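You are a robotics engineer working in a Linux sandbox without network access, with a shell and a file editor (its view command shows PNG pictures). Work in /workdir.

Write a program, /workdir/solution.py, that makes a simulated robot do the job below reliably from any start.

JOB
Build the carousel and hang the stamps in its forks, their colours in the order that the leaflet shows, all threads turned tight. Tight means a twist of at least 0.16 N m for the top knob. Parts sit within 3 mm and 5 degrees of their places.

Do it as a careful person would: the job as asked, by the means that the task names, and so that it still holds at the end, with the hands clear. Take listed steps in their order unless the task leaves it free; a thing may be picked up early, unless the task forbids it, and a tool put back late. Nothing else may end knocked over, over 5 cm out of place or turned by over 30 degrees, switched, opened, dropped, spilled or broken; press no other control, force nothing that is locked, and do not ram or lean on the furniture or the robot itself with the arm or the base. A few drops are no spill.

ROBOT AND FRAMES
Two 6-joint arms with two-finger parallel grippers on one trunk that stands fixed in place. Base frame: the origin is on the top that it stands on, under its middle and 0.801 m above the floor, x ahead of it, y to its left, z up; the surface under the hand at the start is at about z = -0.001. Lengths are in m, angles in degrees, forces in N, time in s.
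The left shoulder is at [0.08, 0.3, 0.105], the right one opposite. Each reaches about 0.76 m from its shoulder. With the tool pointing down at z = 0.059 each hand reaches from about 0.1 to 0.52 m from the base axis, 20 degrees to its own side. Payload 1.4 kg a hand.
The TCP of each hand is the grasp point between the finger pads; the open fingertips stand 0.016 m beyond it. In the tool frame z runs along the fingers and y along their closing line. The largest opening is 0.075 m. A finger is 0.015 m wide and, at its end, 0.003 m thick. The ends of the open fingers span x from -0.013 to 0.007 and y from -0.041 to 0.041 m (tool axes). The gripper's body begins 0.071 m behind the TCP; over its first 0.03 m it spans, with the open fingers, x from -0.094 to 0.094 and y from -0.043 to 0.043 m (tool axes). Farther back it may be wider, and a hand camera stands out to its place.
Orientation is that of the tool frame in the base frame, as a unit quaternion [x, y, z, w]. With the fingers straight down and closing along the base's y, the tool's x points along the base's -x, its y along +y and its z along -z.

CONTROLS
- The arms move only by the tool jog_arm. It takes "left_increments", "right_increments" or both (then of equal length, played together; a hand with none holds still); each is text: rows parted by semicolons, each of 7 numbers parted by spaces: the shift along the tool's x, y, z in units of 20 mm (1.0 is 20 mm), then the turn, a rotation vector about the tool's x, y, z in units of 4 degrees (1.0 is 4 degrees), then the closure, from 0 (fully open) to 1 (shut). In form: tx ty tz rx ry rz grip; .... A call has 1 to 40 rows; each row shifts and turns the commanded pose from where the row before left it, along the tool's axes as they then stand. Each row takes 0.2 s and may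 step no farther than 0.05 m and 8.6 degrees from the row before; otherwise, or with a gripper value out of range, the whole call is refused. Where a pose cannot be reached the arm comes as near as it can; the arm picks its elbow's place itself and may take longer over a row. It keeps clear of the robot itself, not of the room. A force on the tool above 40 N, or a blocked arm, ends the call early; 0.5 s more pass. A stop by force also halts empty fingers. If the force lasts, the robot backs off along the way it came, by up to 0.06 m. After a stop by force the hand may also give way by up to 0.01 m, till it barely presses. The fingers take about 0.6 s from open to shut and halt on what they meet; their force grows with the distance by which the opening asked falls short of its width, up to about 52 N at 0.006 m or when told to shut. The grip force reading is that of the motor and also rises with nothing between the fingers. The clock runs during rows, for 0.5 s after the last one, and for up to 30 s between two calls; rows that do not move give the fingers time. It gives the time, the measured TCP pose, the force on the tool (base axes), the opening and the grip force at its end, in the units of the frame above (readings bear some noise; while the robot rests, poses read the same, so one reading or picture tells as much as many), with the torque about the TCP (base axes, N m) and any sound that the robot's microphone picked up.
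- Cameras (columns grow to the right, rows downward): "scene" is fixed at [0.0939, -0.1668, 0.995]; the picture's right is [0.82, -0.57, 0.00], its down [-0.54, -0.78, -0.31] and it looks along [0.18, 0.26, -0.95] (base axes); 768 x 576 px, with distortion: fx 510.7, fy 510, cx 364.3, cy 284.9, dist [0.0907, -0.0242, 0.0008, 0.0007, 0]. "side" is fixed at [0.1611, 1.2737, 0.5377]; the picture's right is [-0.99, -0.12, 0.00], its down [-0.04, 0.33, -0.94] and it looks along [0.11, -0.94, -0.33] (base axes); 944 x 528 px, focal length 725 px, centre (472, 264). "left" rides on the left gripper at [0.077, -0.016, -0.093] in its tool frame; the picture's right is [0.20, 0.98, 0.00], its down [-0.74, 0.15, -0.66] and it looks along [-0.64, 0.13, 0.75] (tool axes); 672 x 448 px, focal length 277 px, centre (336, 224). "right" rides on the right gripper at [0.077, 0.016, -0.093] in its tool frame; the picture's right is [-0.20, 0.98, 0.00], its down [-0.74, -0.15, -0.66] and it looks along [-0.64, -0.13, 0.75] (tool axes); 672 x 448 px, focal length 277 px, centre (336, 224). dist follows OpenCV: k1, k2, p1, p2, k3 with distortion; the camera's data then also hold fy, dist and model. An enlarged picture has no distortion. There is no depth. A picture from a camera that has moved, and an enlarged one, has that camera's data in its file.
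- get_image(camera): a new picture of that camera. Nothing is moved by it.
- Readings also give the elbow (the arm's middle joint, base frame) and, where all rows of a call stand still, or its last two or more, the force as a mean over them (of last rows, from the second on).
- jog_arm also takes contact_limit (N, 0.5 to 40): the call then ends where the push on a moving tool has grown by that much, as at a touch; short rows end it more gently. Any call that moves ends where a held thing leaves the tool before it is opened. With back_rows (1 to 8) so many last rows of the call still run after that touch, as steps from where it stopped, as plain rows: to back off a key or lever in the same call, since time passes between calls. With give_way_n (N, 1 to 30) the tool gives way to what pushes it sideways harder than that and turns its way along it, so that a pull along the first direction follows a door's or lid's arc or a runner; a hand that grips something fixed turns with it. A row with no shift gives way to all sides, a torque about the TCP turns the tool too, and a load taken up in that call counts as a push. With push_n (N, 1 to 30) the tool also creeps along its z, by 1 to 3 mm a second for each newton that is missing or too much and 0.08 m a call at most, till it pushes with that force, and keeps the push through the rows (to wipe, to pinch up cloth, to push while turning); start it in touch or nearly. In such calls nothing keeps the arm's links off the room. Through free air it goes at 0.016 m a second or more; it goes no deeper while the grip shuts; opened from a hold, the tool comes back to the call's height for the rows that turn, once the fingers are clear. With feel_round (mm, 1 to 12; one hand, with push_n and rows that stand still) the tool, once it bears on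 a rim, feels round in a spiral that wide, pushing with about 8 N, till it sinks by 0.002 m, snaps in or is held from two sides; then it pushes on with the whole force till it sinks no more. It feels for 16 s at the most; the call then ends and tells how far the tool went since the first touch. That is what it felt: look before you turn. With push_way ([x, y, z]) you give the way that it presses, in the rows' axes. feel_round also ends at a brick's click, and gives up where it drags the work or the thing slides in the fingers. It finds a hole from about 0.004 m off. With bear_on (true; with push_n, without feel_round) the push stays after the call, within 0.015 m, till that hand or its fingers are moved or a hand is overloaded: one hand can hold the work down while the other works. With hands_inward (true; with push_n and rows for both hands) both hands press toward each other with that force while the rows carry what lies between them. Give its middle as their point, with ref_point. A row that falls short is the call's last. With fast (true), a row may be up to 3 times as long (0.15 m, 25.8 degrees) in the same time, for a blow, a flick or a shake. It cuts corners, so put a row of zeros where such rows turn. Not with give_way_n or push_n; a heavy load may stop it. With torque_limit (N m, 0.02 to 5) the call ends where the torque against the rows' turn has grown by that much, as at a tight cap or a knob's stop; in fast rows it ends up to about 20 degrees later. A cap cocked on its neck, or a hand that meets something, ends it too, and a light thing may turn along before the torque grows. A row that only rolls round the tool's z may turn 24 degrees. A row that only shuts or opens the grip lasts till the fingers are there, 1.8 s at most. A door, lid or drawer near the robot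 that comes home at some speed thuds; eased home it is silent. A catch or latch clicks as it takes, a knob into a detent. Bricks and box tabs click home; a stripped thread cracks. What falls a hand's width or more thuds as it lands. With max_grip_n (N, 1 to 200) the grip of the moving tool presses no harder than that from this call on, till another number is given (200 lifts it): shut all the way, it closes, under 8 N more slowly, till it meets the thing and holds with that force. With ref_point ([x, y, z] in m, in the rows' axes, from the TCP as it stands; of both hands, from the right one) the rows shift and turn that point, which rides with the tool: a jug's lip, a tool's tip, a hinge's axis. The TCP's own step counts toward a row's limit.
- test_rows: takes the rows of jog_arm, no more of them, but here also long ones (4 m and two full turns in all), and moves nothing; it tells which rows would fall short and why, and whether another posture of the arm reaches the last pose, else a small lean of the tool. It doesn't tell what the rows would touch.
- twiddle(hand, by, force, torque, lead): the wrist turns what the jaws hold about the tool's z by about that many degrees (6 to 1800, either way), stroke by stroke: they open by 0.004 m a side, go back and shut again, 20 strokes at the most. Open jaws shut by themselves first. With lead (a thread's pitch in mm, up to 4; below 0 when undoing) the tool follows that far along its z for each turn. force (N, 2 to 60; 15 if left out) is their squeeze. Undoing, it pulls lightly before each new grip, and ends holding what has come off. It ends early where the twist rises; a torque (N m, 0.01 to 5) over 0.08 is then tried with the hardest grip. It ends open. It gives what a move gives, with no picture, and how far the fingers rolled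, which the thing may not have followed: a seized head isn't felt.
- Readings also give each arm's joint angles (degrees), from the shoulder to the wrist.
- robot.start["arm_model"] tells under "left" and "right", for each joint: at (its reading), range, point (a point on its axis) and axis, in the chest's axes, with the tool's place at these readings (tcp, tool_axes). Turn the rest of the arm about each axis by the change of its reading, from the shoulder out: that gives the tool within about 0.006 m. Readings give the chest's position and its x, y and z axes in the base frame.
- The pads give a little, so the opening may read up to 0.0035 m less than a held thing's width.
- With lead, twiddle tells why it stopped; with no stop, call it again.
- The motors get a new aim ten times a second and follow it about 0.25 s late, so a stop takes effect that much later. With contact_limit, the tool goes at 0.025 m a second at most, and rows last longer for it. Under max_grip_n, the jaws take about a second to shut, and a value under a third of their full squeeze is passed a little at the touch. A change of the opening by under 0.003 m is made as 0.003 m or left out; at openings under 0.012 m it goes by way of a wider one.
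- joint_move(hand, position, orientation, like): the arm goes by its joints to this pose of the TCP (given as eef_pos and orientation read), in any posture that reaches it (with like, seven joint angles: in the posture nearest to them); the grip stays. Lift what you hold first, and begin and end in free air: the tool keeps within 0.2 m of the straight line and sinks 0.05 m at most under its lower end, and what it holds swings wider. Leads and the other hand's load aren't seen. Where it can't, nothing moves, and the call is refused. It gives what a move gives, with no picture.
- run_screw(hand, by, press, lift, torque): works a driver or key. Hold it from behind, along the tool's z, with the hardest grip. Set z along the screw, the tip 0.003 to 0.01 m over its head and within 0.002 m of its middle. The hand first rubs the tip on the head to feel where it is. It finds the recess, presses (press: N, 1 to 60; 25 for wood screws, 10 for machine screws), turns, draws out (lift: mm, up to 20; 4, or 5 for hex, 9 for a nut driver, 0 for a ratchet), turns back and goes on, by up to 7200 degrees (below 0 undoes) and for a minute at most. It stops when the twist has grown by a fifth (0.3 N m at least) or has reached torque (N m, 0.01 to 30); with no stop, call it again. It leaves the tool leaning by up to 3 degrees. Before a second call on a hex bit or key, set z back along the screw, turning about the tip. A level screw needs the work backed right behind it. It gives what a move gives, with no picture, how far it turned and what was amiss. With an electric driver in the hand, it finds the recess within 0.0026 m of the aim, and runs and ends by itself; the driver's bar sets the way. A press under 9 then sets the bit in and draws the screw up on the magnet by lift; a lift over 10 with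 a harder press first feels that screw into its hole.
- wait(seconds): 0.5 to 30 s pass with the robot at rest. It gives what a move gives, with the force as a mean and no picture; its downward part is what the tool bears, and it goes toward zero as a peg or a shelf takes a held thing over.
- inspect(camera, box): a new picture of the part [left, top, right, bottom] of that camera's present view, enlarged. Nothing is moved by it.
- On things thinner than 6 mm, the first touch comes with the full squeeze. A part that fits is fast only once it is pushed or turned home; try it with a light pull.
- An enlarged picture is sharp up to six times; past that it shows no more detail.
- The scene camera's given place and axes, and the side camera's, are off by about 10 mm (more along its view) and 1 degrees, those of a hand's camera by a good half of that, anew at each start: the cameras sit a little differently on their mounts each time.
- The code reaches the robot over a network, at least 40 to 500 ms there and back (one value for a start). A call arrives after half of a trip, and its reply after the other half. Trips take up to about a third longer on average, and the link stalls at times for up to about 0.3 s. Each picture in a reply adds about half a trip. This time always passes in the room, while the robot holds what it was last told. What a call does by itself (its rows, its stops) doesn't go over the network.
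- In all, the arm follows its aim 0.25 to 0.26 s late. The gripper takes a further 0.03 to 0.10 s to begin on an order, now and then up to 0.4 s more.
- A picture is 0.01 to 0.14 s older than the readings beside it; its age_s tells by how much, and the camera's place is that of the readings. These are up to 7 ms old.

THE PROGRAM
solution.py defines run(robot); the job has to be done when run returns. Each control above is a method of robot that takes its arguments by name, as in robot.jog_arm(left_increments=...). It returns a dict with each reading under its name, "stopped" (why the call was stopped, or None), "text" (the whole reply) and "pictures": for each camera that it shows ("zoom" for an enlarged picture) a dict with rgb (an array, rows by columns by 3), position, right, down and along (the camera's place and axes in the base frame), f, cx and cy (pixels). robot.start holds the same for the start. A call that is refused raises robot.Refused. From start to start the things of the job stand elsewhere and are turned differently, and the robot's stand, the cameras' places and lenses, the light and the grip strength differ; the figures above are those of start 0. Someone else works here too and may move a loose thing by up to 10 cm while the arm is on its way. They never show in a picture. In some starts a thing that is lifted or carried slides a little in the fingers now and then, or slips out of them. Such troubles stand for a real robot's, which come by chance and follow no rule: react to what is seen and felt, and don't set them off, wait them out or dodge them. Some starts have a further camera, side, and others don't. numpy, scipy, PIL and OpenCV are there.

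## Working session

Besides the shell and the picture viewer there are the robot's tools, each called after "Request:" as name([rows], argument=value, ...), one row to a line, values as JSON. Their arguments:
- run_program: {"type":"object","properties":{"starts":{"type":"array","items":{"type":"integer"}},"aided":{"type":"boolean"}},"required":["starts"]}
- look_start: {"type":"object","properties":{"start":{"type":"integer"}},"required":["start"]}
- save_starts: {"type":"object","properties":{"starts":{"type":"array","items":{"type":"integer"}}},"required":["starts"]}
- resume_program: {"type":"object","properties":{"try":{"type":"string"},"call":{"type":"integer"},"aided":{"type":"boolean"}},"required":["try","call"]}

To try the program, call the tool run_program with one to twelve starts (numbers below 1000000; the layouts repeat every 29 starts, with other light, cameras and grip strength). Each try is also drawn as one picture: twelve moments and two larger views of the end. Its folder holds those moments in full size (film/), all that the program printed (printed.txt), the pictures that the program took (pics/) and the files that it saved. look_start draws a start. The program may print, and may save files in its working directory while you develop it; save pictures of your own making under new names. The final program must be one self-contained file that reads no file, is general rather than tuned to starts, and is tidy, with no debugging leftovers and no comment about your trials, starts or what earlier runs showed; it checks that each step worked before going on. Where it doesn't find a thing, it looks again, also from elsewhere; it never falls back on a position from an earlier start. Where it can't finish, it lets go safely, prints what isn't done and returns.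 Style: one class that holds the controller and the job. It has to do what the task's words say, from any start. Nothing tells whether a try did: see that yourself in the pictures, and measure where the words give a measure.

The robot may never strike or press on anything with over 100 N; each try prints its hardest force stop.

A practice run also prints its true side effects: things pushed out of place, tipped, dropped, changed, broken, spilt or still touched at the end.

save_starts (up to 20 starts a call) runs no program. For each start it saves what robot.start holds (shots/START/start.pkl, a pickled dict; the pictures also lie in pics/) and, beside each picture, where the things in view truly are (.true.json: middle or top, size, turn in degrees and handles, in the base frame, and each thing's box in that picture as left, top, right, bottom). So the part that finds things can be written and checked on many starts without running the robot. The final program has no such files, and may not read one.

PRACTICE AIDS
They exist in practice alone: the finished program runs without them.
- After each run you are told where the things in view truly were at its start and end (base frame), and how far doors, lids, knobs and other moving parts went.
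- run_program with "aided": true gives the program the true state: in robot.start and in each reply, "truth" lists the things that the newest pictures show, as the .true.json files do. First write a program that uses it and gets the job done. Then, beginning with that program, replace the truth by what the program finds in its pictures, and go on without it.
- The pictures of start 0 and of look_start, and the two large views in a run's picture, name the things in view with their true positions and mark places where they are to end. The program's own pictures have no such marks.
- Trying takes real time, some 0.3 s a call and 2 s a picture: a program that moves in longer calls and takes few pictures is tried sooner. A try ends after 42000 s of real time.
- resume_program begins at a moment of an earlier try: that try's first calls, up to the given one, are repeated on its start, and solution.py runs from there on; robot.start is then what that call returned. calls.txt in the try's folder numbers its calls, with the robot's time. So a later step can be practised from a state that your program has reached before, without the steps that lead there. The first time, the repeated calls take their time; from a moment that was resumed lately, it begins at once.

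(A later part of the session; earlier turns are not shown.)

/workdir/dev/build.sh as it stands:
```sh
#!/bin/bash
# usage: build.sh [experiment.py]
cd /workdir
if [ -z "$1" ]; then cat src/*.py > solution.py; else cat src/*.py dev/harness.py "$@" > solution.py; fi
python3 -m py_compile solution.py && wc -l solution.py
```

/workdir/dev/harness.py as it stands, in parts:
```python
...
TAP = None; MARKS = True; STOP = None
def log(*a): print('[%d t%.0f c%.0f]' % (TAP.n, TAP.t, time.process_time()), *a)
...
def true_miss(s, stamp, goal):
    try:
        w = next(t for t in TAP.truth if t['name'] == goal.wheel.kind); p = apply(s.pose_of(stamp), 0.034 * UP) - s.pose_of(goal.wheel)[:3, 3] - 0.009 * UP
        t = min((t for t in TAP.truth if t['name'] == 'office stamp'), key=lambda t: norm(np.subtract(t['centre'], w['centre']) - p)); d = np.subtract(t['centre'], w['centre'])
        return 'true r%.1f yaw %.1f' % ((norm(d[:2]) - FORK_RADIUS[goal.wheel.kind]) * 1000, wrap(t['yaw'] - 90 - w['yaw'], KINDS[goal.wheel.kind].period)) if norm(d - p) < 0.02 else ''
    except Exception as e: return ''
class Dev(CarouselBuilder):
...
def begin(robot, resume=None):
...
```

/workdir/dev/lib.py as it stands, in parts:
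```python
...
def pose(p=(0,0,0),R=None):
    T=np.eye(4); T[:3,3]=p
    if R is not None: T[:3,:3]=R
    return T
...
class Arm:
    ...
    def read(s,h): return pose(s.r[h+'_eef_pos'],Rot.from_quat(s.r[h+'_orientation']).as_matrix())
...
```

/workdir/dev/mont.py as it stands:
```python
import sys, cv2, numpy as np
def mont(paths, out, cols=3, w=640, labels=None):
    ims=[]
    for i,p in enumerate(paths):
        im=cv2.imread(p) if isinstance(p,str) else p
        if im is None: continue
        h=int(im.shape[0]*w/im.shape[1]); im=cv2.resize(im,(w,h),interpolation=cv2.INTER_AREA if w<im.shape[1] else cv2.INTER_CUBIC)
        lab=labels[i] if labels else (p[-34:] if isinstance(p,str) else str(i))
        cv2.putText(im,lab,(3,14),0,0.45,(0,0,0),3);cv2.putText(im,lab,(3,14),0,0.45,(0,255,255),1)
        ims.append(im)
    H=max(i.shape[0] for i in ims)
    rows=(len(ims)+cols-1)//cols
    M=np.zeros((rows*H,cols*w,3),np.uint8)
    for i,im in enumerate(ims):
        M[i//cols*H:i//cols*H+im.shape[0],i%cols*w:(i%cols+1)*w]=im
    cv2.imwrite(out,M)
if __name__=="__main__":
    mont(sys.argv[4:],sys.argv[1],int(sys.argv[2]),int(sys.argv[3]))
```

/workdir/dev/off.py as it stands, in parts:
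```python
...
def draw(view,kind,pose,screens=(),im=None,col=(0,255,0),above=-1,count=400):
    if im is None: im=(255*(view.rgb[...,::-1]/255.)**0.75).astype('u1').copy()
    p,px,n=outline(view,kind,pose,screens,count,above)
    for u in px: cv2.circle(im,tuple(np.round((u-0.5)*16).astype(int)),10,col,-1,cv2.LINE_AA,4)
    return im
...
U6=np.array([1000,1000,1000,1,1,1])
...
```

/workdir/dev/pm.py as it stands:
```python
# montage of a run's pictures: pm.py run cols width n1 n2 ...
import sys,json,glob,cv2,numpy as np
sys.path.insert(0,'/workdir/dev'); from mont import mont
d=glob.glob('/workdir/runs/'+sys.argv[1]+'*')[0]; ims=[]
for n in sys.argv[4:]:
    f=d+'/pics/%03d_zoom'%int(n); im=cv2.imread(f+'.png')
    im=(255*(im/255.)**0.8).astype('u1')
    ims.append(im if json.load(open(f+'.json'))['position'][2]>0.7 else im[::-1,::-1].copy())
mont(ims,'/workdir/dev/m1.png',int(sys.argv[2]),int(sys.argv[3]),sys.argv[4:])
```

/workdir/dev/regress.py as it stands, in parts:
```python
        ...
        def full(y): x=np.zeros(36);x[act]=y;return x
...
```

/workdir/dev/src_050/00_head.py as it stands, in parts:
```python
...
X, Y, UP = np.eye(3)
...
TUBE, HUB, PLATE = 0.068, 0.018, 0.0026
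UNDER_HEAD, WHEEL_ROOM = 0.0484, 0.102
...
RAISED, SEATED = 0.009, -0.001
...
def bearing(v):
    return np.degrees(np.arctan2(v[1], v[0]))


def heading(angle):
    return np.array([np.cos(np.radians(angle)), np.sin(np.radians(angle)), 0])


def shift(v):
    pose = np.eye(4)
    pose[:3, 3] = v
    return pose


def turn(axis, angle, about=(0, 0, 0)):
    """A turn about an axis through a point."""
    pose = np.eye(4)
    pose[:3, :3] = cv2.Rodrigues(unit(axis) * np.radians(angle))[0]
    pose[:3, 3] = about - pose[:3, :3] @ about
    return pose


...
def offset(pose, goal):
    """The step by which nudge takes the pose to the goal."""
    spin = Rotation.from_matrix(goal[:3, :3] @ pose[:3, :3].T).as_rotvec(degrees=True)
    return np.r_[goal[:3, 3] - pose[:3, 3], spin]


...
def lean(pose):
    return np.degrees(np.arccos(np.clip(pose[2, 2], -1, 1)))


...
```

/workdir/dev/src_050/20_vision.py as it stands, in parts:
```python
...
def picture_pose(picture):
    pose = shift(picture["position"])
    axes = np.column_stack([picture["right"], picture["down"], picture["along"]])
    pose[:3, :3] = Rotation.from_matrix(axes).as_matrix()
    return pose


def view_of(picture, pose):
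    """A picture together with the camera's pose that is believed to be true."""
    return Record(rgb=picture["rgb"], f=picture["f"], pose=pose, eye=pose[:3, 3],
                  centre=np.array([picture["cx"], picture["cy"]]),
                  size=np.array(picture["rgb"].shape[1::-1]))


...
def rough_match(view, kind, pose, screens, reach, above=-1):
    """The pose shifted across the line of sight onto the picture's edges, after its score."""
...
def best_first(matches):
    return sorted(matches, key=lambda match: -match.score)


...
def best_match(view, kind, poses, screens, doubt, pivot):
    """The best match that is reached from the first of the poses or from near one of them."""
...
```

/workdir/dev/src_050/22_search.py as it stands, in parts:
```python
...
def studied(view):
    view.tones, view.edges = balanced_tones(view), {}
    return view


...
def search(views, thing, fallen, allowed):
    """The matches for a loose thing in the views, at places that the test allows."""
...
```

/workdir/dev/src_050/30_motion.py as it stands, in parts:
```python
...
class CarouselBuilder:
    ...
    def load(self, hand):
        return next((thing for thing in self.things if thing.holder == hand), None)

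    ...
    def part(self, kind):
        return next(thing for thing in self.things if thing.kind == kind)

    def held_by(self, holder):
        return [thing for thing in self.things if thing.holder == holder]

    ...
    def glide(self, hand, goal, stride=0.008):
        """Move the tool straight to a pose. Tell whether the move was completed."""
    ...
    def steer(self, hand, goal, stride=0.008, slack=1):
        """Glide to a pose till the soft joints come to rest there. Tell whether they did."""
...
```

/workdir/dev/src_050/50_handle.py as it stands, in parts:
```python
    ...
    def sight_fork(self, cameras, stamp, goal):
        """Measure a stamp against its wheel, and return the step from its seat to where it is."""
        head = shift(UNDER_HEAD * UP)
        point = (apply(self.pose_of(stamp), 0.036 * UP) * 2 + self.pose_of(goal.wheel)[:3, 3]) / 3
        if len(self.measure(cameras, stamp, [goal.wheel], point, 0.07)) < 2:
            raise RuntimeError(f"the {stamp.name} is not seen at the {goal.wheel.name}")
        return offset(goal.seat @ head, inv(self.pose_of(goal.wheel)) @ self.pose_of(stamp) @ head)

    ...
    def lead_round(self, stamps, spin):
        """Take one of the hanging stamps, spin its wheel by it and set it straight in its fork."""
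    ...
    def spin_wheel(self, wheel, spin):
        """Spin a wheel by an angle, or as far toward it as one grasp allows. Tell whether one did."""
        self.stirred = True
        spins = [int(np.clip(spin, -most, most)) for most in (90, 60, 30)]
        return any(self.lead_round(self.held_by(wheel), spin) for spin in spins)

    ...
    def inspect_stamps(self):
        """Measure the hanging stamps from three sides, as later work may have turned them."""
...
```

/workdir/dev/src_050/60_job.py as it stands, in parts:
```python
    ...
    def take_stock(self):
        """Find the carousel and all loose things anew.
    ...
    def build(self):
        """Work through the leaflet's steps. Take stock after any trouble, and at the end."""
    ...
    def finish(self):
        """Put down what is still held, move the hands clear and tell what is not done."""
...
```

```bash
cd /workdir && cat > dev/seat.py <<'E'
import re,glob,sys,numpy as np
rows=[]
for f in sorted(glob.glob('runs/%s_*/log.txt'%(sys.argv[1] if len(sys.argv)>1 else '0[34]?'))):
    L=open(f).read().split('\n'); cur=None; foot=None; ev=[]
    for l in L:
        m=re.search(r'PICK (tube|knob|\w+ wheel) .*place \S+ \[.*\] \[\s*(\S+)\s+(\S+)\s+(\S+)\s*\]',l)
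        if m and float(m[4])>20: foot=np.array([float(m[2]),float(m[3])])
        m=re.search(r'\[(\d+) .*PICK (\w+) stamp (\w+) .*place (\S+)/(\S+) \[.*\] \[\s*(\S+)\s+(\S+)\s+(\S+)\s*\] (\S+)',l)
        if 'PICK' in l or 'INSP' in l or 'Looking' in l: cur=None
        if m and float(m[8])>30 and foot is not None:
            d=foot-[float(m[6]),float(m[7])]; ob=(float(m[4])-np.degrees(np.arctan2(d[1],d[0]))+180)%360-180
            cur=dict(run=f.split('/')[1],n=m[1],col=m[2],hand=m[3],ob=ob,tilt=m[5],small=float(m[8])>100,spin=m[9],f=[]); ev.append(cur)
        m=re.search(r' fork \[\s*(\S+)\s+(\S+)\s+(\S+)\s*\] \[.*\] \[.*\] ?(?:true r(\S+))?',l)
        if m and cur: cur['f'].append([float(x) if x else np.nan for x in m.groups()])
    rows+=[e for e in ev if len(e['f'])>=3]
print(len(rows))
for small in (0,1):
  for lo,hi in((0,15),(15,30),(30,45),(45,60),(60,120)):
    R=[e for e in rows if e['small']==small and lo<=abs(e['ob'])<hi]; A=np.array([e['f'][-2]+e['f'][-1] for e in R]).reshape(-1,8); T=A[~np.isnan(A[:,7])&~np.isnan(A[:,3])]
    if len(T): print('small' if small else 'large',lo,hi,'n',len(A),'meas %.1f±%.1f max %.1f'%(A[:,4].mean(),A[:,4].std(),A[:,4].max()),'| nT',len(T),'true %.1f±%.1f max %.1f'%(T[:,7].mean(),T[:,7].std(),T[:,7].max()),'pre err %.1f±%.1f'%((T[:,3]-T[:,0]).mean(),(T[:,3]-T[:,0]).std()),'post err %.1f±%.1f'%((T[:,7]-T[:,4]).mean(),(T[:,7]-T[:,4]).std()))
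for e in rows:
    if e['f'][-1][0]>1.5 or e['f'][-1][3]>1.5: print(e['run'],e['n'],e['col'],e['hand'],'ob %.0f'%e['ob'],e['tilt'],'spin',e['spin'],len(e['f']),e['f'][-2],e['f'][-1])
E
python dev/seat.py
```

```text
533
large 0 15 n 210 meas -0.8±0.9 max 2.7 | nT 57 true -1.1±0.7 max 0.8 pre err -0.3±0.8 post err -0.2±0.9
large 15 30 n 58 meas -0.9±0.8 max 1.7 | nT 16 true -0.9±0.4 max -0.4 pre err -0.1±0.7 post err 0.3±0.9
large 30 45 n 22 meas -1.0±0.5 max -0.2 | nT 5 true -1.2±0.4 max -0.6 pre err 0.3±0.7 post err -0.2±0.7
large 45 60 n 2 meas -0.4±0.3 max -0.1 | nT 1 true -1.7±0.0 max -1.7 pre err -1.1±0.0 post err -1.6±0.0
large 60 120 n 4 meas -0.4±0.4 max 0.2 | nT 3 true -0.9±0.2 max -0.6 pre err 0.3±0.5 post err -0.5±0.3
small 0 15 n 102 meas 0.4±1.0 max 2.7 | nT 28 true -0.6±0.9 max 2.8 pre err 0.2±1.3 post err -0.6±1.2
small 15 30 n 63 meas 0.1±1.2 max 4.2 | nT 25 true -0.2±0.9 max 1.5 pre err 0.4±0.9 post err -0.2±1.1
small 30 45 n 53 meas 0.0±1.2 max 3.1 | nT 17 true 0.1±0.9 max 2.0 pre err 0.9±0.8 post err 0.2±1.0
small 45 60 n 12 meas -0.0±0.9 max 1.3 | nT 3 true -0.3±0.5 max 0.4 pre err -0.3±0.9 post err -1.2±0.2
small 60 120 n 7 meas -0.4±0.6 max 0.6 | nT 2 true -0.9±0.1 max -0.8 pre err -0.1±0.8 post err 0.1±0.2
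032_start30 893 purple left ob 14 38 spin 0 4 [3.0, 0.3, 8.0, nan] [2.3, 1.4, 1.1, nan]
034_start67 1634 blue right ob -0 37 spin 0 4 [-0.9, 0.7, 9.4, nan] [2.2, 0.2, 0.7, nan]
035_start64 1485 pink left ob -43 38 spin 0 4 [1.1, 1.3, 9.1, nan] [2.0, -2.5, 1.6, nan]
035_start70 696 blue right ob -9 27 spin 90 3 [-0.3, 1.4, 3.2, nan] [1.7, -0.6, 0.1, nan]
035_start70 1314 white right ob 13 37 spin 0 4 [-1.1, -0.6, 10.2, nan] [1.6, 0.7, 0.8, nan]
035_start92 1854 white left ob -5 37 spin -60 3 [0.1, -1.3, 4.8, nan] [1.6, -0.7, 2.0, nan]
036_start88 830 purple left ob 9 38 spin 0 4 [-0.1, -0.6, 8.1, nan] [2.7, -0.5, 0.9, nan]
036_start90 1141 pink left ob 21 38 spin 0 4 [3.9, -0.1, 7.4, nan] [2.2, 1.5, 0.7, nan]
037_start95 888 pink left ob 4 38 spin 0 4 [0.5, -0.3, 7.5, nan] [1.9, 0.6, 1.0, nan]
037_start95 946 white right ob -30 46 spin 90 3 [0.9, 2.5, 3.6, nan] [3.1, -1.6, 0.9, nan]
037_start95 1003 pink right ob 0 37 spin 60 3 [1.7, 1.0, 5.5, nan] [1.9, -0.3, 1.0, nan]
037_start99 438 yellow left ob 19 28 spin 0 4 [1.6, 0.3, 7.7, nan] [1.7, 1.1, 1.5, nan]
037_start99 962 purple left ob 0 38 spin 0 4 [2.9, 0.1, 9.3, nan] [1.8, 0.6, 1.0, nan]
037_start99 990 purple left ob 16 37 spin -90 3 [1.2, -1.6, 3.8, nan] [4.2, 0.2, 1.6, nan]
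044_start98 1312 purple left ob -35 37 spin 0 4 [0.9, -0.3, 8.5, 3.4] [1.2, -0.1, -0.2, 2.0]
044_start98 1362 white left ob -9 37 spin 60 3 [-0.6, 1.0, 3.1, 2.0] [2.2, 0.4, 1.4, 1.0]
044_start98 1503 pink right ob -17 37 spin 60 3 [0.1, 1.1, 4.4, 1.0] [2.3, -0.4, 1.2, 1.0]
045_start116 1087 purple left ob 9 37 spin -90 3 [-1.2, -1.5, 2.6, nan] [1.8, 1.0, 0.6, nan]
045_start124 1727 white left ob -29 38 spin 0 4 [1.2, 1.4, 8.5, nan] [2.5, -2.2, 1.4, nan]
045_start124 1756 pink left ob -3 36 spin 60 3 [-0.1, 1.7, 2.8, nan] [2.1, -1.2, 1.1, nan]
045_start125 1049 white left ob 8 38 spin 0 4 [1.9, 1.4, 8.8, nan] [1.6, 0.3, 1.9, nan]
048_start18 1590 purple left ob 10 38 spin 0 4 [1.9, 0.9, 8.9, 4.5] [-0.2, -0.2, -0.6, 2.8]
048_start21 1189 white left ob 42 36 spin 60 3 [-1.8, -0.4, 4.9, 0.9] [0.8, 0.4, -0.2, 1.7]
048_start22 1303 pink left ob 21 37 spin 60 3 [1.5, 0.7, 4.0, 4.2] [2.6, 1.0, 0.8, 1.2]
048_start23 2009 purple left ob 3 38 spin 0 4 [1.9, 0.7, 7.9, 2.9] [1.6, 0.5, 1.2, -0.0]
048_start24 1255 white left ob 31 37 spin -60 3 [2.3, -1.2, 3.4, 2.2] [2.2, 0.7, 1.1, 0.2]
048_start24 1280 purple left ob 10 38 spin 0 4 [1.8, -1.6, 7.0, 4.1] [2.0, -0.0, 1.6, -0.8]
048_start24 1377 white left ob 29 35 spin -90 3 [1.0, -1.0, 4.5, 1.3] [2.2, 0.5, 1.1, 0.4]
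049_start47 602 blue left ob 3 28 spin 0 4 [1.5, -1.0, 8.8, nan] [2.7, -0.2, 0.2, nan]
049_start47 1527 purple right ob -17 39 spin 90 3 [6.8, 1.2, 5.9, nan] [2.4, -0.8, 0.7, nan]
049_start50 1313 purple left ob 8 38 spin 0 4 [-0.9, 0.1, 7.4, nan] [2.5, -0.4, 0.9, nan]
```

```bash
cd /workdir && cat dev/off.py && cat src/20_vision.py
```

```text
import sys,pickle,time,glob,os
os.environ['OPENBLAS_NUM_THREADS']='1'
sys.path.insert(0,'/workdir/dev')
for _f in sorted(glob.glob('/workdir/src/*.py')): pass
exec(compile(''.join(open(_f).read() for _f in sorted(glob.glob('/workdir/src/*.py'))),'src','exec'))
from mont import mont
np.set_printoptions(suppress=True,precision=2,linewidth=170)
def draw(view,kind,pose,screens=(),im=None,col=(0,255,0),above=-1,count=400):
    if im is None: im=(255*(view.rgb[...,::-1]/255.)**0.75).astype('u1').copy()
    p,px,n=outline(view,kind,pose,screens,count,above)
    for u in px: cv2.circle(im,tuple(np.round((u-0.5)*16).astype(int)),10,col,-1,cv2.LINE_AA,4)
    return im
def crop(im,px,pad=20,asp=1.0):
    lo=px.min(0)-pad;hi=px.max(0)+pad;c=(lo+hi)/2;h=max((hi-lo)[1],(hi-lo)[0]/asp)
    return cv2.getRectSubPix(im,(int(h*asp),int(h)),(float(c[0]),float(c[1])))
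def readpose(r,h):
    T=shift(r[h+'_eef_pos']);T[:3,:3]=Rotation.from_quat(r[h+'_orientation']).as_matrix(); return T
def kind_of_truth(t):
    return {'carousel foot':'foot','spacer tube':'tube','top knob':'knob','large wheel':'large wheel','small wheel':'small wheel'}.get(t['name']) or (('large stamp' if sorted(t['size'])[1]>0.034 else 'small stamp') if t['name']=='office stamp' else None)
def truth_pose(t): return shift([*t['centre'][:2],t['foot_top_z'][0]])@turn(UP,t['yaw'])
def lv(run,n):
    d=pickle.load(open(f'/workdir/runs/{run}/views/{n:04d}.pkl','rb')); d['rgb']=cv2.imdecode(d['rgb'],1); return studied(Record(**d))
U6=np.array([1000,1000,1000,1,1,1])
class _R:
    class Refused(Exception): pass
class _U(pickle.Unpickler):
    def find_class(s,m,n):
        try: return super().find_class(m,n)
        except Exception: return _R.Refused
def load_mark(run,n,cls=None):
    state,start,_=_U(open(f'/workdir/runs/{run}/mark_{n:04d}.pkl','rb')).load()
    b=object.__new__(cls or CarouselBuilder); b.robot=_R(); b.robot.start=start; vars(b).update(state)
    for t in b.things: vars(t).setdefault('moves',0); vars(t).setdefault('grip',GRIPS.get(t.kind))
    b.fixtures=refix(b.fixtures)
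    for h,a in b.arms.items(): vars(a).setdefault('setbacks',[]); vars(a).setdefault('errand',parked(h))
    vars(b).setdefault('machines',np.array([-UP])); vars(b).setdefault('pegs',[]); vars(b).setdefault('calibrations',1); vars(b).setdefault('stirred',False); vars(b).setdefault('inspections',0); b.notes=[]; b.dist=0; return b
import re
def at(run,mark,n):
    b=load_mark(run,mark); 
    for l in open(f'runs/{run}/replies.txt'):
        if int(l.split()[0])>n: break
        if 'left_eef_pos' in l: last=l
    for h in SIDE:
        for k in ('_eef_pos','_orientation','_width'): b.reply[h+k]=eval(re.search(h+k+r': (\[.*?\]|[\d.]+)',last)[1])
    return b

from scipy.spatial import HalfspaceIntersection
from scipy.optimize import linprog
def corners(pl):
    r=linprog([0,0,0,-1],A_ub=np.c_[pl[:,:3],np.ones(len(pl))],b_ub=-pl[:,3],bounds=[(None,None)]*4); return HalfspaceIntersection(pl,r.x[:3]).intersections
def refix(fx):
    if len(fx)!=10: return fx
    pl=fx[5]; c=corners(pl); ax=-pl[pl[:,0].argmin(),:3]; ay=np.cross(UP,ax); o=c[(c@(ax+ay+UP)).argmin()]+0.02*ax+0.125*ay
    D=shift(o+0.125*UP); D[:3,:3]=np.c_[-ay,UP,-ax]; return robot_fixtures(np.eye(4))+desk_fixtures(D)
def atn(run,n): return at(run,max(int(l.split()[0]) for l in open(f'/workdir/runs/{run}/marks.txt') if int(l.split()[0])<=n),n)


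# ------------------------------------------------------------------- pictures

def picture_pose(picture):
    pose = shift(picture["position"])
    axes = np.column_stack([picture["right"], picture["down"], picture["along"]])
    pose[:3, :3] = Rotation.from_matrix(axes).as_matrix()
    return pose


def view_of(picture, pose):
    """A picture together with the camera's pose that is believed to be true."""
    return Record(rgb=picture["rgb"], f=picture["f"], pose=pose, eye=pose[:3, 3],
                  centre=np.array([picture["cx"], picture["cy"]]),
                  size=np.array(picture["rgb"].shape[1::-1]))


def project(view, points):
    local = (points - view.eye) @ view.pose[:3, :3]
    return view.centre + view.f * local[..., :2] / np.maximum(local[..., 2:], 1e-4)


def rays_of(view, pixels):
    flat = (np.asarray(pixels) - view.centre) / view.f
    return unit(np.concatenate([flat, np.ones_like(flat[..., :1])], -1)) @ view.pose[:3, :3].T


def on_level(view, pixels, height):
    """Where the pixels' rays meet a level plane."""
    rays = rays_of(view, pixels)
    return view.eye + rays * (height - view.eye[2]) / np.minimum(rays[..., 2:], -1e-3)


def in_frame(view, pixels, border=3):
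    return ((pixels > border) & (pixels < view.size - border)).all(-1)


def sample(image, pixels):
    """The image's values at a grid of pixel places."""
    return cv2.remap(image, (pixels - 0.5).astype(np.float32), None, cv2.INTER_LINEAR)


def edge_contrast(tensor, angle):
    """The contrast of edges whose normal lies within some 20 degrees of the angle (radians)."""
    along = tensor[0] * np.float32(np.cos(2 * angle)) + tensor[1] * np.float32(np.sin(2 * angle))
    return np.sqrt(np.maximum(along - 0.7 * tensor[2], 0) / 0.3)


def edge_weight(contrast):
    return contrast ** 2 / (contrast ** 2 + FAINT_EDGE ** 2)


def hue_of(tones):
    return tones - tones.mean(-1, keepdims=True)


def edge_maps(view, kind):
    """The view's colour gradients, and coarse maps of its edges of each direction.

    For the sheen only changes of hue count, as it is full of highlights and lies among shadows.
    """
    hues, scale = kind == "sheen", MM * view.f / view.distance
    if hues not in view.edges:
        logs, blur = np.log(view.rgb.astype(np.float32) + 25), max(0.9, 0.5 * scale * hues)
        logs = cv2.GaussianBlur(2 * hue_of(logs) if hues else logs, (0, 0), blur)
        gx, gy = (cv2.Scharr(logs, -1, *order, scale=blur / 28.8) for order in ((1, 0), (0, 1)))
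        tensor = [term @ np.ones(3, np.float32)
                  for term in (gx * gx - gy * gy, 2 * gx * gy, gx * gx + gy * gy)]
        cell = int(np.clip(round(0.6 * scale), 2, 6))
        kernel = np.ones((2 * cell - 1,) * 2, np.uint8)
        maps = [cv2.dilate(edge_contrast(tensor, angle), kernel)[::cell, ::cell]
                for angle in np.arange(DIRECTIONS) * np.pi / DIRECTIONS]
        coarse = [np.pad(cv2.GaussianBlur(edge_weight(part), (0, 0), 1), 1) for part in maps]
        view.edges[hues] = Record(tensor=np.dstack(tensor), cell=cell, coarse=np.array(coarse))
    return view.edges[hues]


def mirrored_rise(sight, normals, up):
    """How steeply the line of sight goes on upward from mirroring faces."""
    return unit(2 * (normals * sight).sum(-1, keepdims=True) * normals - sight) @ up


def outline(view, kind, pose, screens=(), count=240, above=-1):
    """Evenly spaced points of a body's visible edges, with their pixels and normals there."""
    shape, eye = shape_of(kind), apply(inv(pose), view.eye)
    sight = eye - shape.edges[:, 0]
    facing = np.einsum("nij,nj->ni", shape.edges[:, 2:], sight) > 0
    drawn = (facing[:, 0] != facing[:, 1]) | (facing[:, 0] & shape.sharp)
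    if kind == "sheen":
        shines = facing & (mirrored_rise(sight[:, None], shape.edges[:, 2:], pose[2, :3]) > -0.06)
        drawn = (shines[:, 0] != shines[:, 1]) | (drawn & (norm(shape.edges[:, 0, :2], axis=1) < 0.005))
    edges = shape.edges[drawn & (shape.edges[:, 0, 2] > above)]
    points = apply(pose, edges[:, 0])
    pixels = project(view, points)
    runs = project(view, apply(pose, edges[:, 0] + edges[:, 1])) - pixels
    seen = np.flatnonzero(in_frame(view, pixels))
    if len(seen):
        seen = seen[spread_over(norm(runs[seen], axis=1), count)]
    for body, margin in [((kind, pose), -0.12 * MM)] + [(body, 0.8 * MM) for body in screens]:
        seen = seen[~hidden(points[seen], view.eye, *body, margin)]
    return points[seen], pixels[seen], unit(runs[seen, ::-1] * (1, -1))


def best_shift(edges, pixels, normals, parallax, reach):
    """The shift, of reach pixels at most, that lays an outline best on the edges, and its score."""
    steps = np.arange(-int(reach / edges.cell), int(reach / edges.cell) + 1)
    way = np.round(np.arctan2(normals[:, 1], normals[:, 0]) * DIRECTIONS / np.pi).astype(int)
    places = (pixels.T[..., None] - 0.5) / edges.cell + np.outer(parallax, steps)
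    cells = np.round(places).astype(int) + 1
    rows = np.clip(cells[1], 0, edges.coarse.shape[1] - 1)
    columns = np.clip(cells[0], 0, edges.coarse.shape[2] - 1)
    scores = edges.coarse[way[:, None, None] % DIRECTIONS, rows[:, :, None], columns[:, None]].mean(0)
    scores *= 1 - 0.1 * (steps[:, None] ** 2 + steps ** 2) / (steps[-1] + 1) ** 2
    row, column = np.unravel_index(scores.argmax(), scores.shape)
    return edges.cell * steps[[column, row]], scores.max()


def nearest_edges(edges, pixels, normals, tolerance):
    """How far along each normal the likeliest edge lies, and how clear it is."""
    steps = np.arange(-int(2.5 * tolerance) - 2, int(2.5 * tolerance) + 3)
    tensor = sample(edges.tensor, pixels[:, None] + normals[:, None] * steps[:, None])
    contrast = edge_contrast(np.moveaxis(tensor, 2, 0), np.arctan2(normals[:, 1:], normals[:, :1]))
    before, here, after = contrast[:, :-2], contrast[:, 1:-1], contrast[:, 2:]
    peaks = here * ((here > before) & (here >= after))
    merit = edge_weight(peaks) * peaks ** 0.3 * np.exp(-0.5 * (steps[1:-1] / tolerance) ** 2)
    best = np.arange(len(pixels)), merit.argmax(1)
    fraction = (after - before)[best] / (2 * (2 * here - before - after)[best] + 1e-9)
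    return steps[1:-1][best[1]] + np.clip(fraction, -0.5, 0.5), edge_weight(peaks[best])


def rough_match(view, kind, pose, screens, reach, above=-1):
    """The pose shifted across the line of sight onto the picture's edges, after its score."""
    points, pixels, normals = outline(view, kind, pose, screens, 130, above)
    if len(points) < 12:
        return 0, pose
    depths = (points - view.eye) @ view.pose[:3, 2]
    metres, parallax = depths.mean() / view.f, depths.mean() / depths
    moved, score = best_shift(edge_maps(view, kind), pixels, normals, parallax, reach / metres)
    return score, shift(view.pose[:3, :2] @ moved * metres) @ pose


def fine_match(view, kind, pose, screens, doubt, pivot, above=-1):
    """Fit a body's pose to the edges.

    The pose may change by about the six values of doubt, turning about the body's point pivot.
    The result holds the pose, the share of the outline that was found, and the weight (inverse
    covariance) of what the picture tells about the pose at the pivot.
    """
    first = frame = pose @ shift(pivot)
    prior = np.diag(1 / np.square(doubt))
    for width in np.maximum((1.5, 1.2, 0.8, 0.6, 0.4, 0.3, 0.3), 0.6 * (kind == "sheen")):
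        points, pixels, normals = outline(view, kind, pose, screens, 300, above)
        if len(points) < 25:
            return Record(view=view, pose=pose, score=0, weight=np.zeros((6, 6)))
        local = (points - view.eye) @ view.pose[:3, :3]
        scale = view.f / local[:, 2].mean()
        tolerance = max(width * MM * scale, 3 * width)
        gaps, clear = nearest_edges(edge_maps(view, kind), pixels, normals, tolerance)
        pull = np.c_[normals, -(normals * local[:, :2]).sum(1) / local[:, 2]]
        pull = (pull * view.f / local[:, 2:]) @ view.pose[:3, :3].T
        slopes = np.c_[pull, np.radians(np.cross(points - frame[:3, 3], pull))]
        trust = clear / (1 + (gaps / tolerance) ** 2) ** 2
        weight = slopes.T @ (slopes * trust[:, None]) * 60 / len(points) / tolerance ** 2
        wish = slopes.T @ (trust * gaps) * 60 / len(points) / tolerance ** 2
        frame = nudge(frame, np.linalg.solve(weight + prior, wish + prior @ offset(frame, first)))
        pose = frame @ shift(-pivot)
    score = np.mean(clear * np.exp(-0.5 * (gaps / tolerance) ** 2))
    girth = np.sqrt(np.mean(((pixels - pixels.mean(0)) * normals).sum(1) ** 2)) / scale
    deeper = np.r_[(points.mean(0) - view.eye) * EDGE_DOUBT / max(girth, MM), 0, 0, 0]
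    weight = weight - np.outer(weight @ deeper, weight @ deeper) / (1 + deeper @ weight @ deeper)
    return Record(view=view, pose=pose, score=score, weight=weight)


def best_first(matches):
    return sorted(matches, key=lambda match: -match.score)


def shaken(view, kind, match, screens, doubt, pivot):
    """The best of a match and of those fitted anew from small shifts in its unsure directions."""
    rng, prior = np.random.default_rng(0), np.diag(1 / np.square(doubt))
    for _ in range(12):
        step = rng.multivariate_normal(np.zeros(6), inv(match.weight / 40 + prior))
        guess = nudge(match.pose @ shift(pivot), step) @ shift(-pivot)
        match = best_first([match, fine_match(view, kind, guess, screens, doubt, pivot)])[0]
    return match


def best_match(view, kind, poses, screens, doubt, pivot):
    """The best match that is reached from the first of the poses or from near one of them."""
    def merit(match):
        return match.score - (norm(apply(match.pose, pivot) - apply(poses[0], pivot)) / 0.06) ** 2

    guesses = [rough_match(view, kind, pose, screens, 0.011) for pose in poses]
    starts = poses[:1] + [guess for _, guess in sorted(guesses, key=lambda pair: -pair[0])[:4]]
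    match = max((fine_match(view, kind, start, screens, doubt, pivot) for start in starts), key=merit)
    return shaken(view, kind, match, screens, doubt, pivot) if kind in FORKS else match
```

```bash
cd /workdir && python dev/pm.py 050_start28 4 480 1159 1167 1188 1199 1211 1217 1250 1259 1280 1287 1310 1316
```

```text
(no output)
```

View /workdir/dev/m1.png

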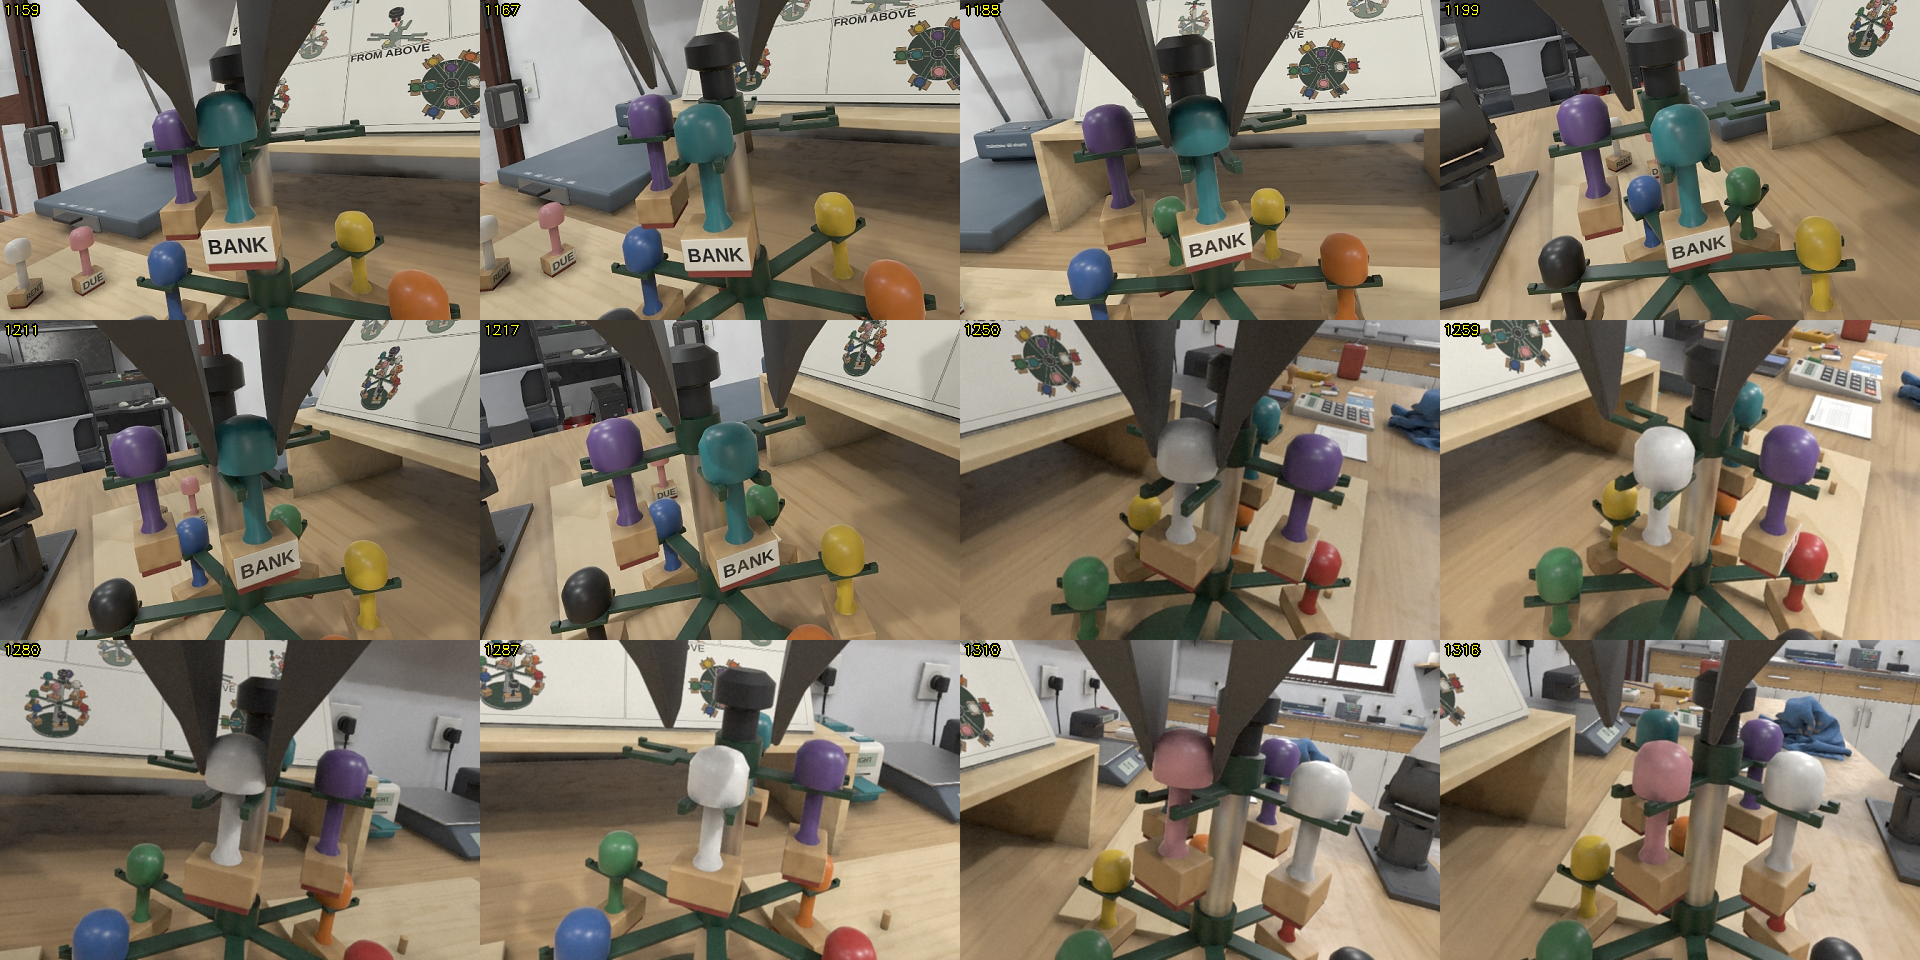

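```bash
cd /workdir && cat runs/050_start28/pics/1400_zoom.json; cat > /tmp/o28.py <<'E'
exec(open('dev/off.py').read())
import json
cv2.setNumThreads(1)
def lp(n):
    f='runs/050_start28/pics/%03d_zoom'%n; p=json.load(open(f+'.json')); p['rgb']=cv2.imread(f+'.png')[...,::-1].copy()
    v=view_of(p,picture_pose(p)); v.camera='right'; v.radius=0.07; v.distance=0.13; v.aim=v.eye+0.13*v.pose[:3,2]; return studied(v)
ims=[]
for n,up in ((1352,0),(1362,0),(1392,0),(1398,0.005),(1400,0.005),(1407,0)):
    v=lp(n); base=np.array([0.279,0.068,0.168]); best=[]
    for d in np.linspace(-0.02,0.02,9):
      for yaw in range(-40,-14,3):
        W=shift(base+d*v.pose[:3,2])@turn(UP,yaw); best.append(rough_match(v,'small wheel',W,(),0.03))
    res=[]
    for _,W in sorted(best,key=lambda p:-p[0])[:5]:
        seat=lambda a: turn(UP,a)@shift(0.041*X+(PLATE-UNDER_HEAD)*UP)@turn(UP,90)
        scr=lambda W:[('small stamp',W@seat(a)) for a in (90,180,270)]+[('small stamp',W@shift([0.003,0,up])@seat(0)),('knob',W@shift(0.018*UP)),('tube',W@shift(-0.068*UP))]
        res.append(best_match(v,'small wheel',[W],scr(W),[0.004]*3+[3,3,5],0.009*UP))
    m=best_first(res)[0]; W=m.pose; im=draw(v,'small wheel',W,scr(W)); out=[]
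    for a in (0,270):
        S=W@shift([0,0,up*(a==0)])@seat(a); s=best_match(v,'small stamp',[S],[('small wheel',W)],[0.004]*3+[4,4,5],0.036*UP)
        o=offset(seat(0)@shift(UNDER_HEAD*UP),turn(UP,-a)@inv(W)@s.pose@shift(UNDER_HEAD*UP))*U6; out+= [round(s.score,2),o.round(1)]; draw(v,'small stamp',s.pose,[('small wheel',W)],im,(255,0,255))
    print(n,'eye',(v.eye*1000).round(1),'wheel',round(m.score,2),(W[:3,3]*1000).round(1),round(bearing(W[:3,0]),1),round(lean(W),1),*out); ims.append(im[::-1,::-1].copy())
mont(ims,'dev/m1.png',3,640,['1352','1362','1392','1398','1400','1407'])
E
python /tmp/o28.py
```

```text
{"position": [0.3448, -0.0669, 0.2002], "right": [-0.9658, -0.2412, 0.0954], "down": [0.098, 0.0013, 0.9952], "along": [-0.2402, 0.9704, 0.0225], "f": 439.8, "cx": 289.1, "cy": 308.2, "age_s": 0.042}1352 eye [ 122.6 -167.7  233. ] wheel 0.48 [260.9  68.7 198. ] -29.2 2.8 0.32 [-7.6  2.6  1.9  1.5 -0.9  1.2] 0.4 [-0.3 -2.1  2.8 -1.  -0.6 -1.3]
1362 eye [300.4 -79.7 249. ] wheel 0.68 [270.7  82.8 183.4] -23.4 4.1 0.7 [-0.6  0.8 -0.5 -0.8 -0.7 -4.2] 0.79 [ 0.3 -0.9  0.3 -0.2  0.3 -1.2]
1392 eye [354.  -83.7 213.6] wheel 0.35 [264.1  89.7 199.2] -32.9 2.4 0.22 [ 3.1  2.9 -5.9  1.2 -0.2 -0.1] 0.2 [-4.2  4.1  8.  -0.3  0.8  1.6]
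1398 eye [344.1 -63.2 200.9] wheel 0.53 [269.4  75.6 183.2] -25.1 4.7 0.68 [-3.1  2.9  3.1  0.3  1.1  1.5] 0.77 [-1.  -1.7  0.3 -1.7  0.4  0.7]
1400 eye [344.8 -66.9 200.2] wheel 0.48 [279.9  61.3 184.5] -32.6 2.8 0.31 [ 0.2  1.1 10.7  0.2 -1.   0.2] 0.31 [-4.2 -0.3  1.8  0.6  0.8 -0.3]
1407 eye [350.5 -92.2 233.8] wheel 0.61 [271.6  78.5 182.6] -27.0 4.3 0.66 [ 1.8  0.8 -0.2 -2.5 -2.5  0.6] 0.77 [ 0.  -1.1  0.1 -0.2  0.4 -0.1]
```

View /workdir/dev/m1.png

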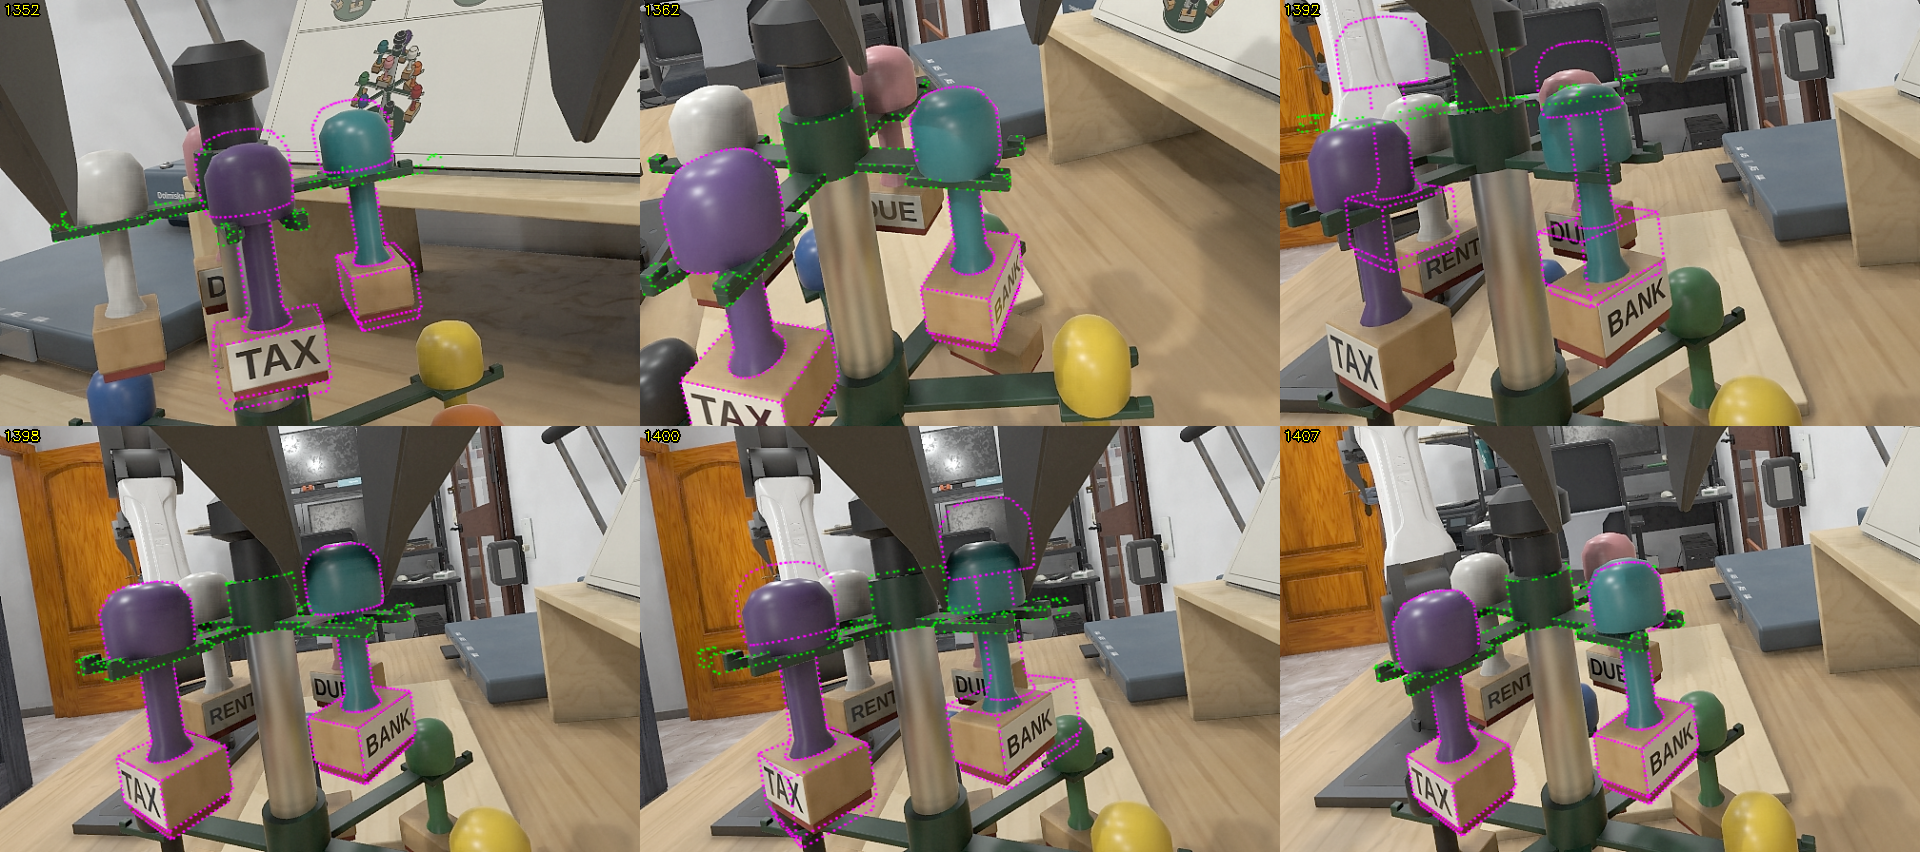

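```bash
cd /workdir && cat > dev/e16.py <<'E'
import resource, random
PATIENCE = 12
def tm(s, stamp, goal): return (true_miss(s, stamp, goal) or 'true rnan yaw nan').replace('true r', '').replace('yaw ', '').split()
def footxy(): return next((np.array(t['centre']) * 1000 for t in TAP.truth if t['name'] == 'carousel foot'), np.full(3, np.nan))
def lower(s, hand, stamp, goal):
    v = random.choice('ABCD'); at = partial(s.at_fork, stamp, goal)
    s.arms[hand].way_out = [at(out, RAISED) for out in (0, 0.034)]
    m = s.sight_fork([hand], stamp, goal); T = ['%.1f' % (m[:3] @ heading(goal.fork) * 1000), tm(s, stamp, goal)[0]]; s.f0 = footxy()
    s.steer(hand, at(-0.0025 if v == 'C' else -0.001, 0.003), 0.003); T.append(tm(s, stamp, goal)[0])
    if v == 'D': s.glide(hand, at(-0.004, 0.003), 0.002)
    s.glide(hand, at(dict(A=-0.001, B=-0.003, C=-0.0025, D=-0.002)[v], 0.0005), 0.002); T += tm(s, stamp, goal)
    s.exp = [v, stamp.kind[0], len(s.held_by(goal.wheel))] + T
Dev.lower_into_fork = lower
old = Dev.confirm_hung
def confirm(s, cameras, stamp):
    old(s, cameras, stamp)
    if vars(s).get('exp') and len(cameras) == 1: log('EXP', *s.exp, *tm(s, stamp, stamp.goal), '%.1f' % norm(footxy() - s.f0), int(stamp.doubtful))
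    s.exp = None
Dev.confirm_hung = confirm
def run(robot):
    global MARKS
    MARKS = False
    b = begin(robot, None)
    try:
        b.build()
        for k in range(26):
            try:
                w = b.part('small wheel' if k % 3 else 'large wheel'); S = b.held_by(w); random.shuffle(S)
                if k % 2: b.spin_wheel(w, random.choice((-90, -60, 60, 90)))
                else: any(b.lead_round([t], 0) for t in S)
            except b.troubles as e:
                log('Looking', e); b.take_stock()
        b.inspect_stamps()
        b.finish()
    except Exception: traceback.print_exc(file=sys.stdout)
    log('END', resource.getrusage(resource.RUSAGE_SELF).ru_maxrss // 1024, 'MB')
E
dev/build.sh dev/e16.py
```

```text
2696 solution.py
```

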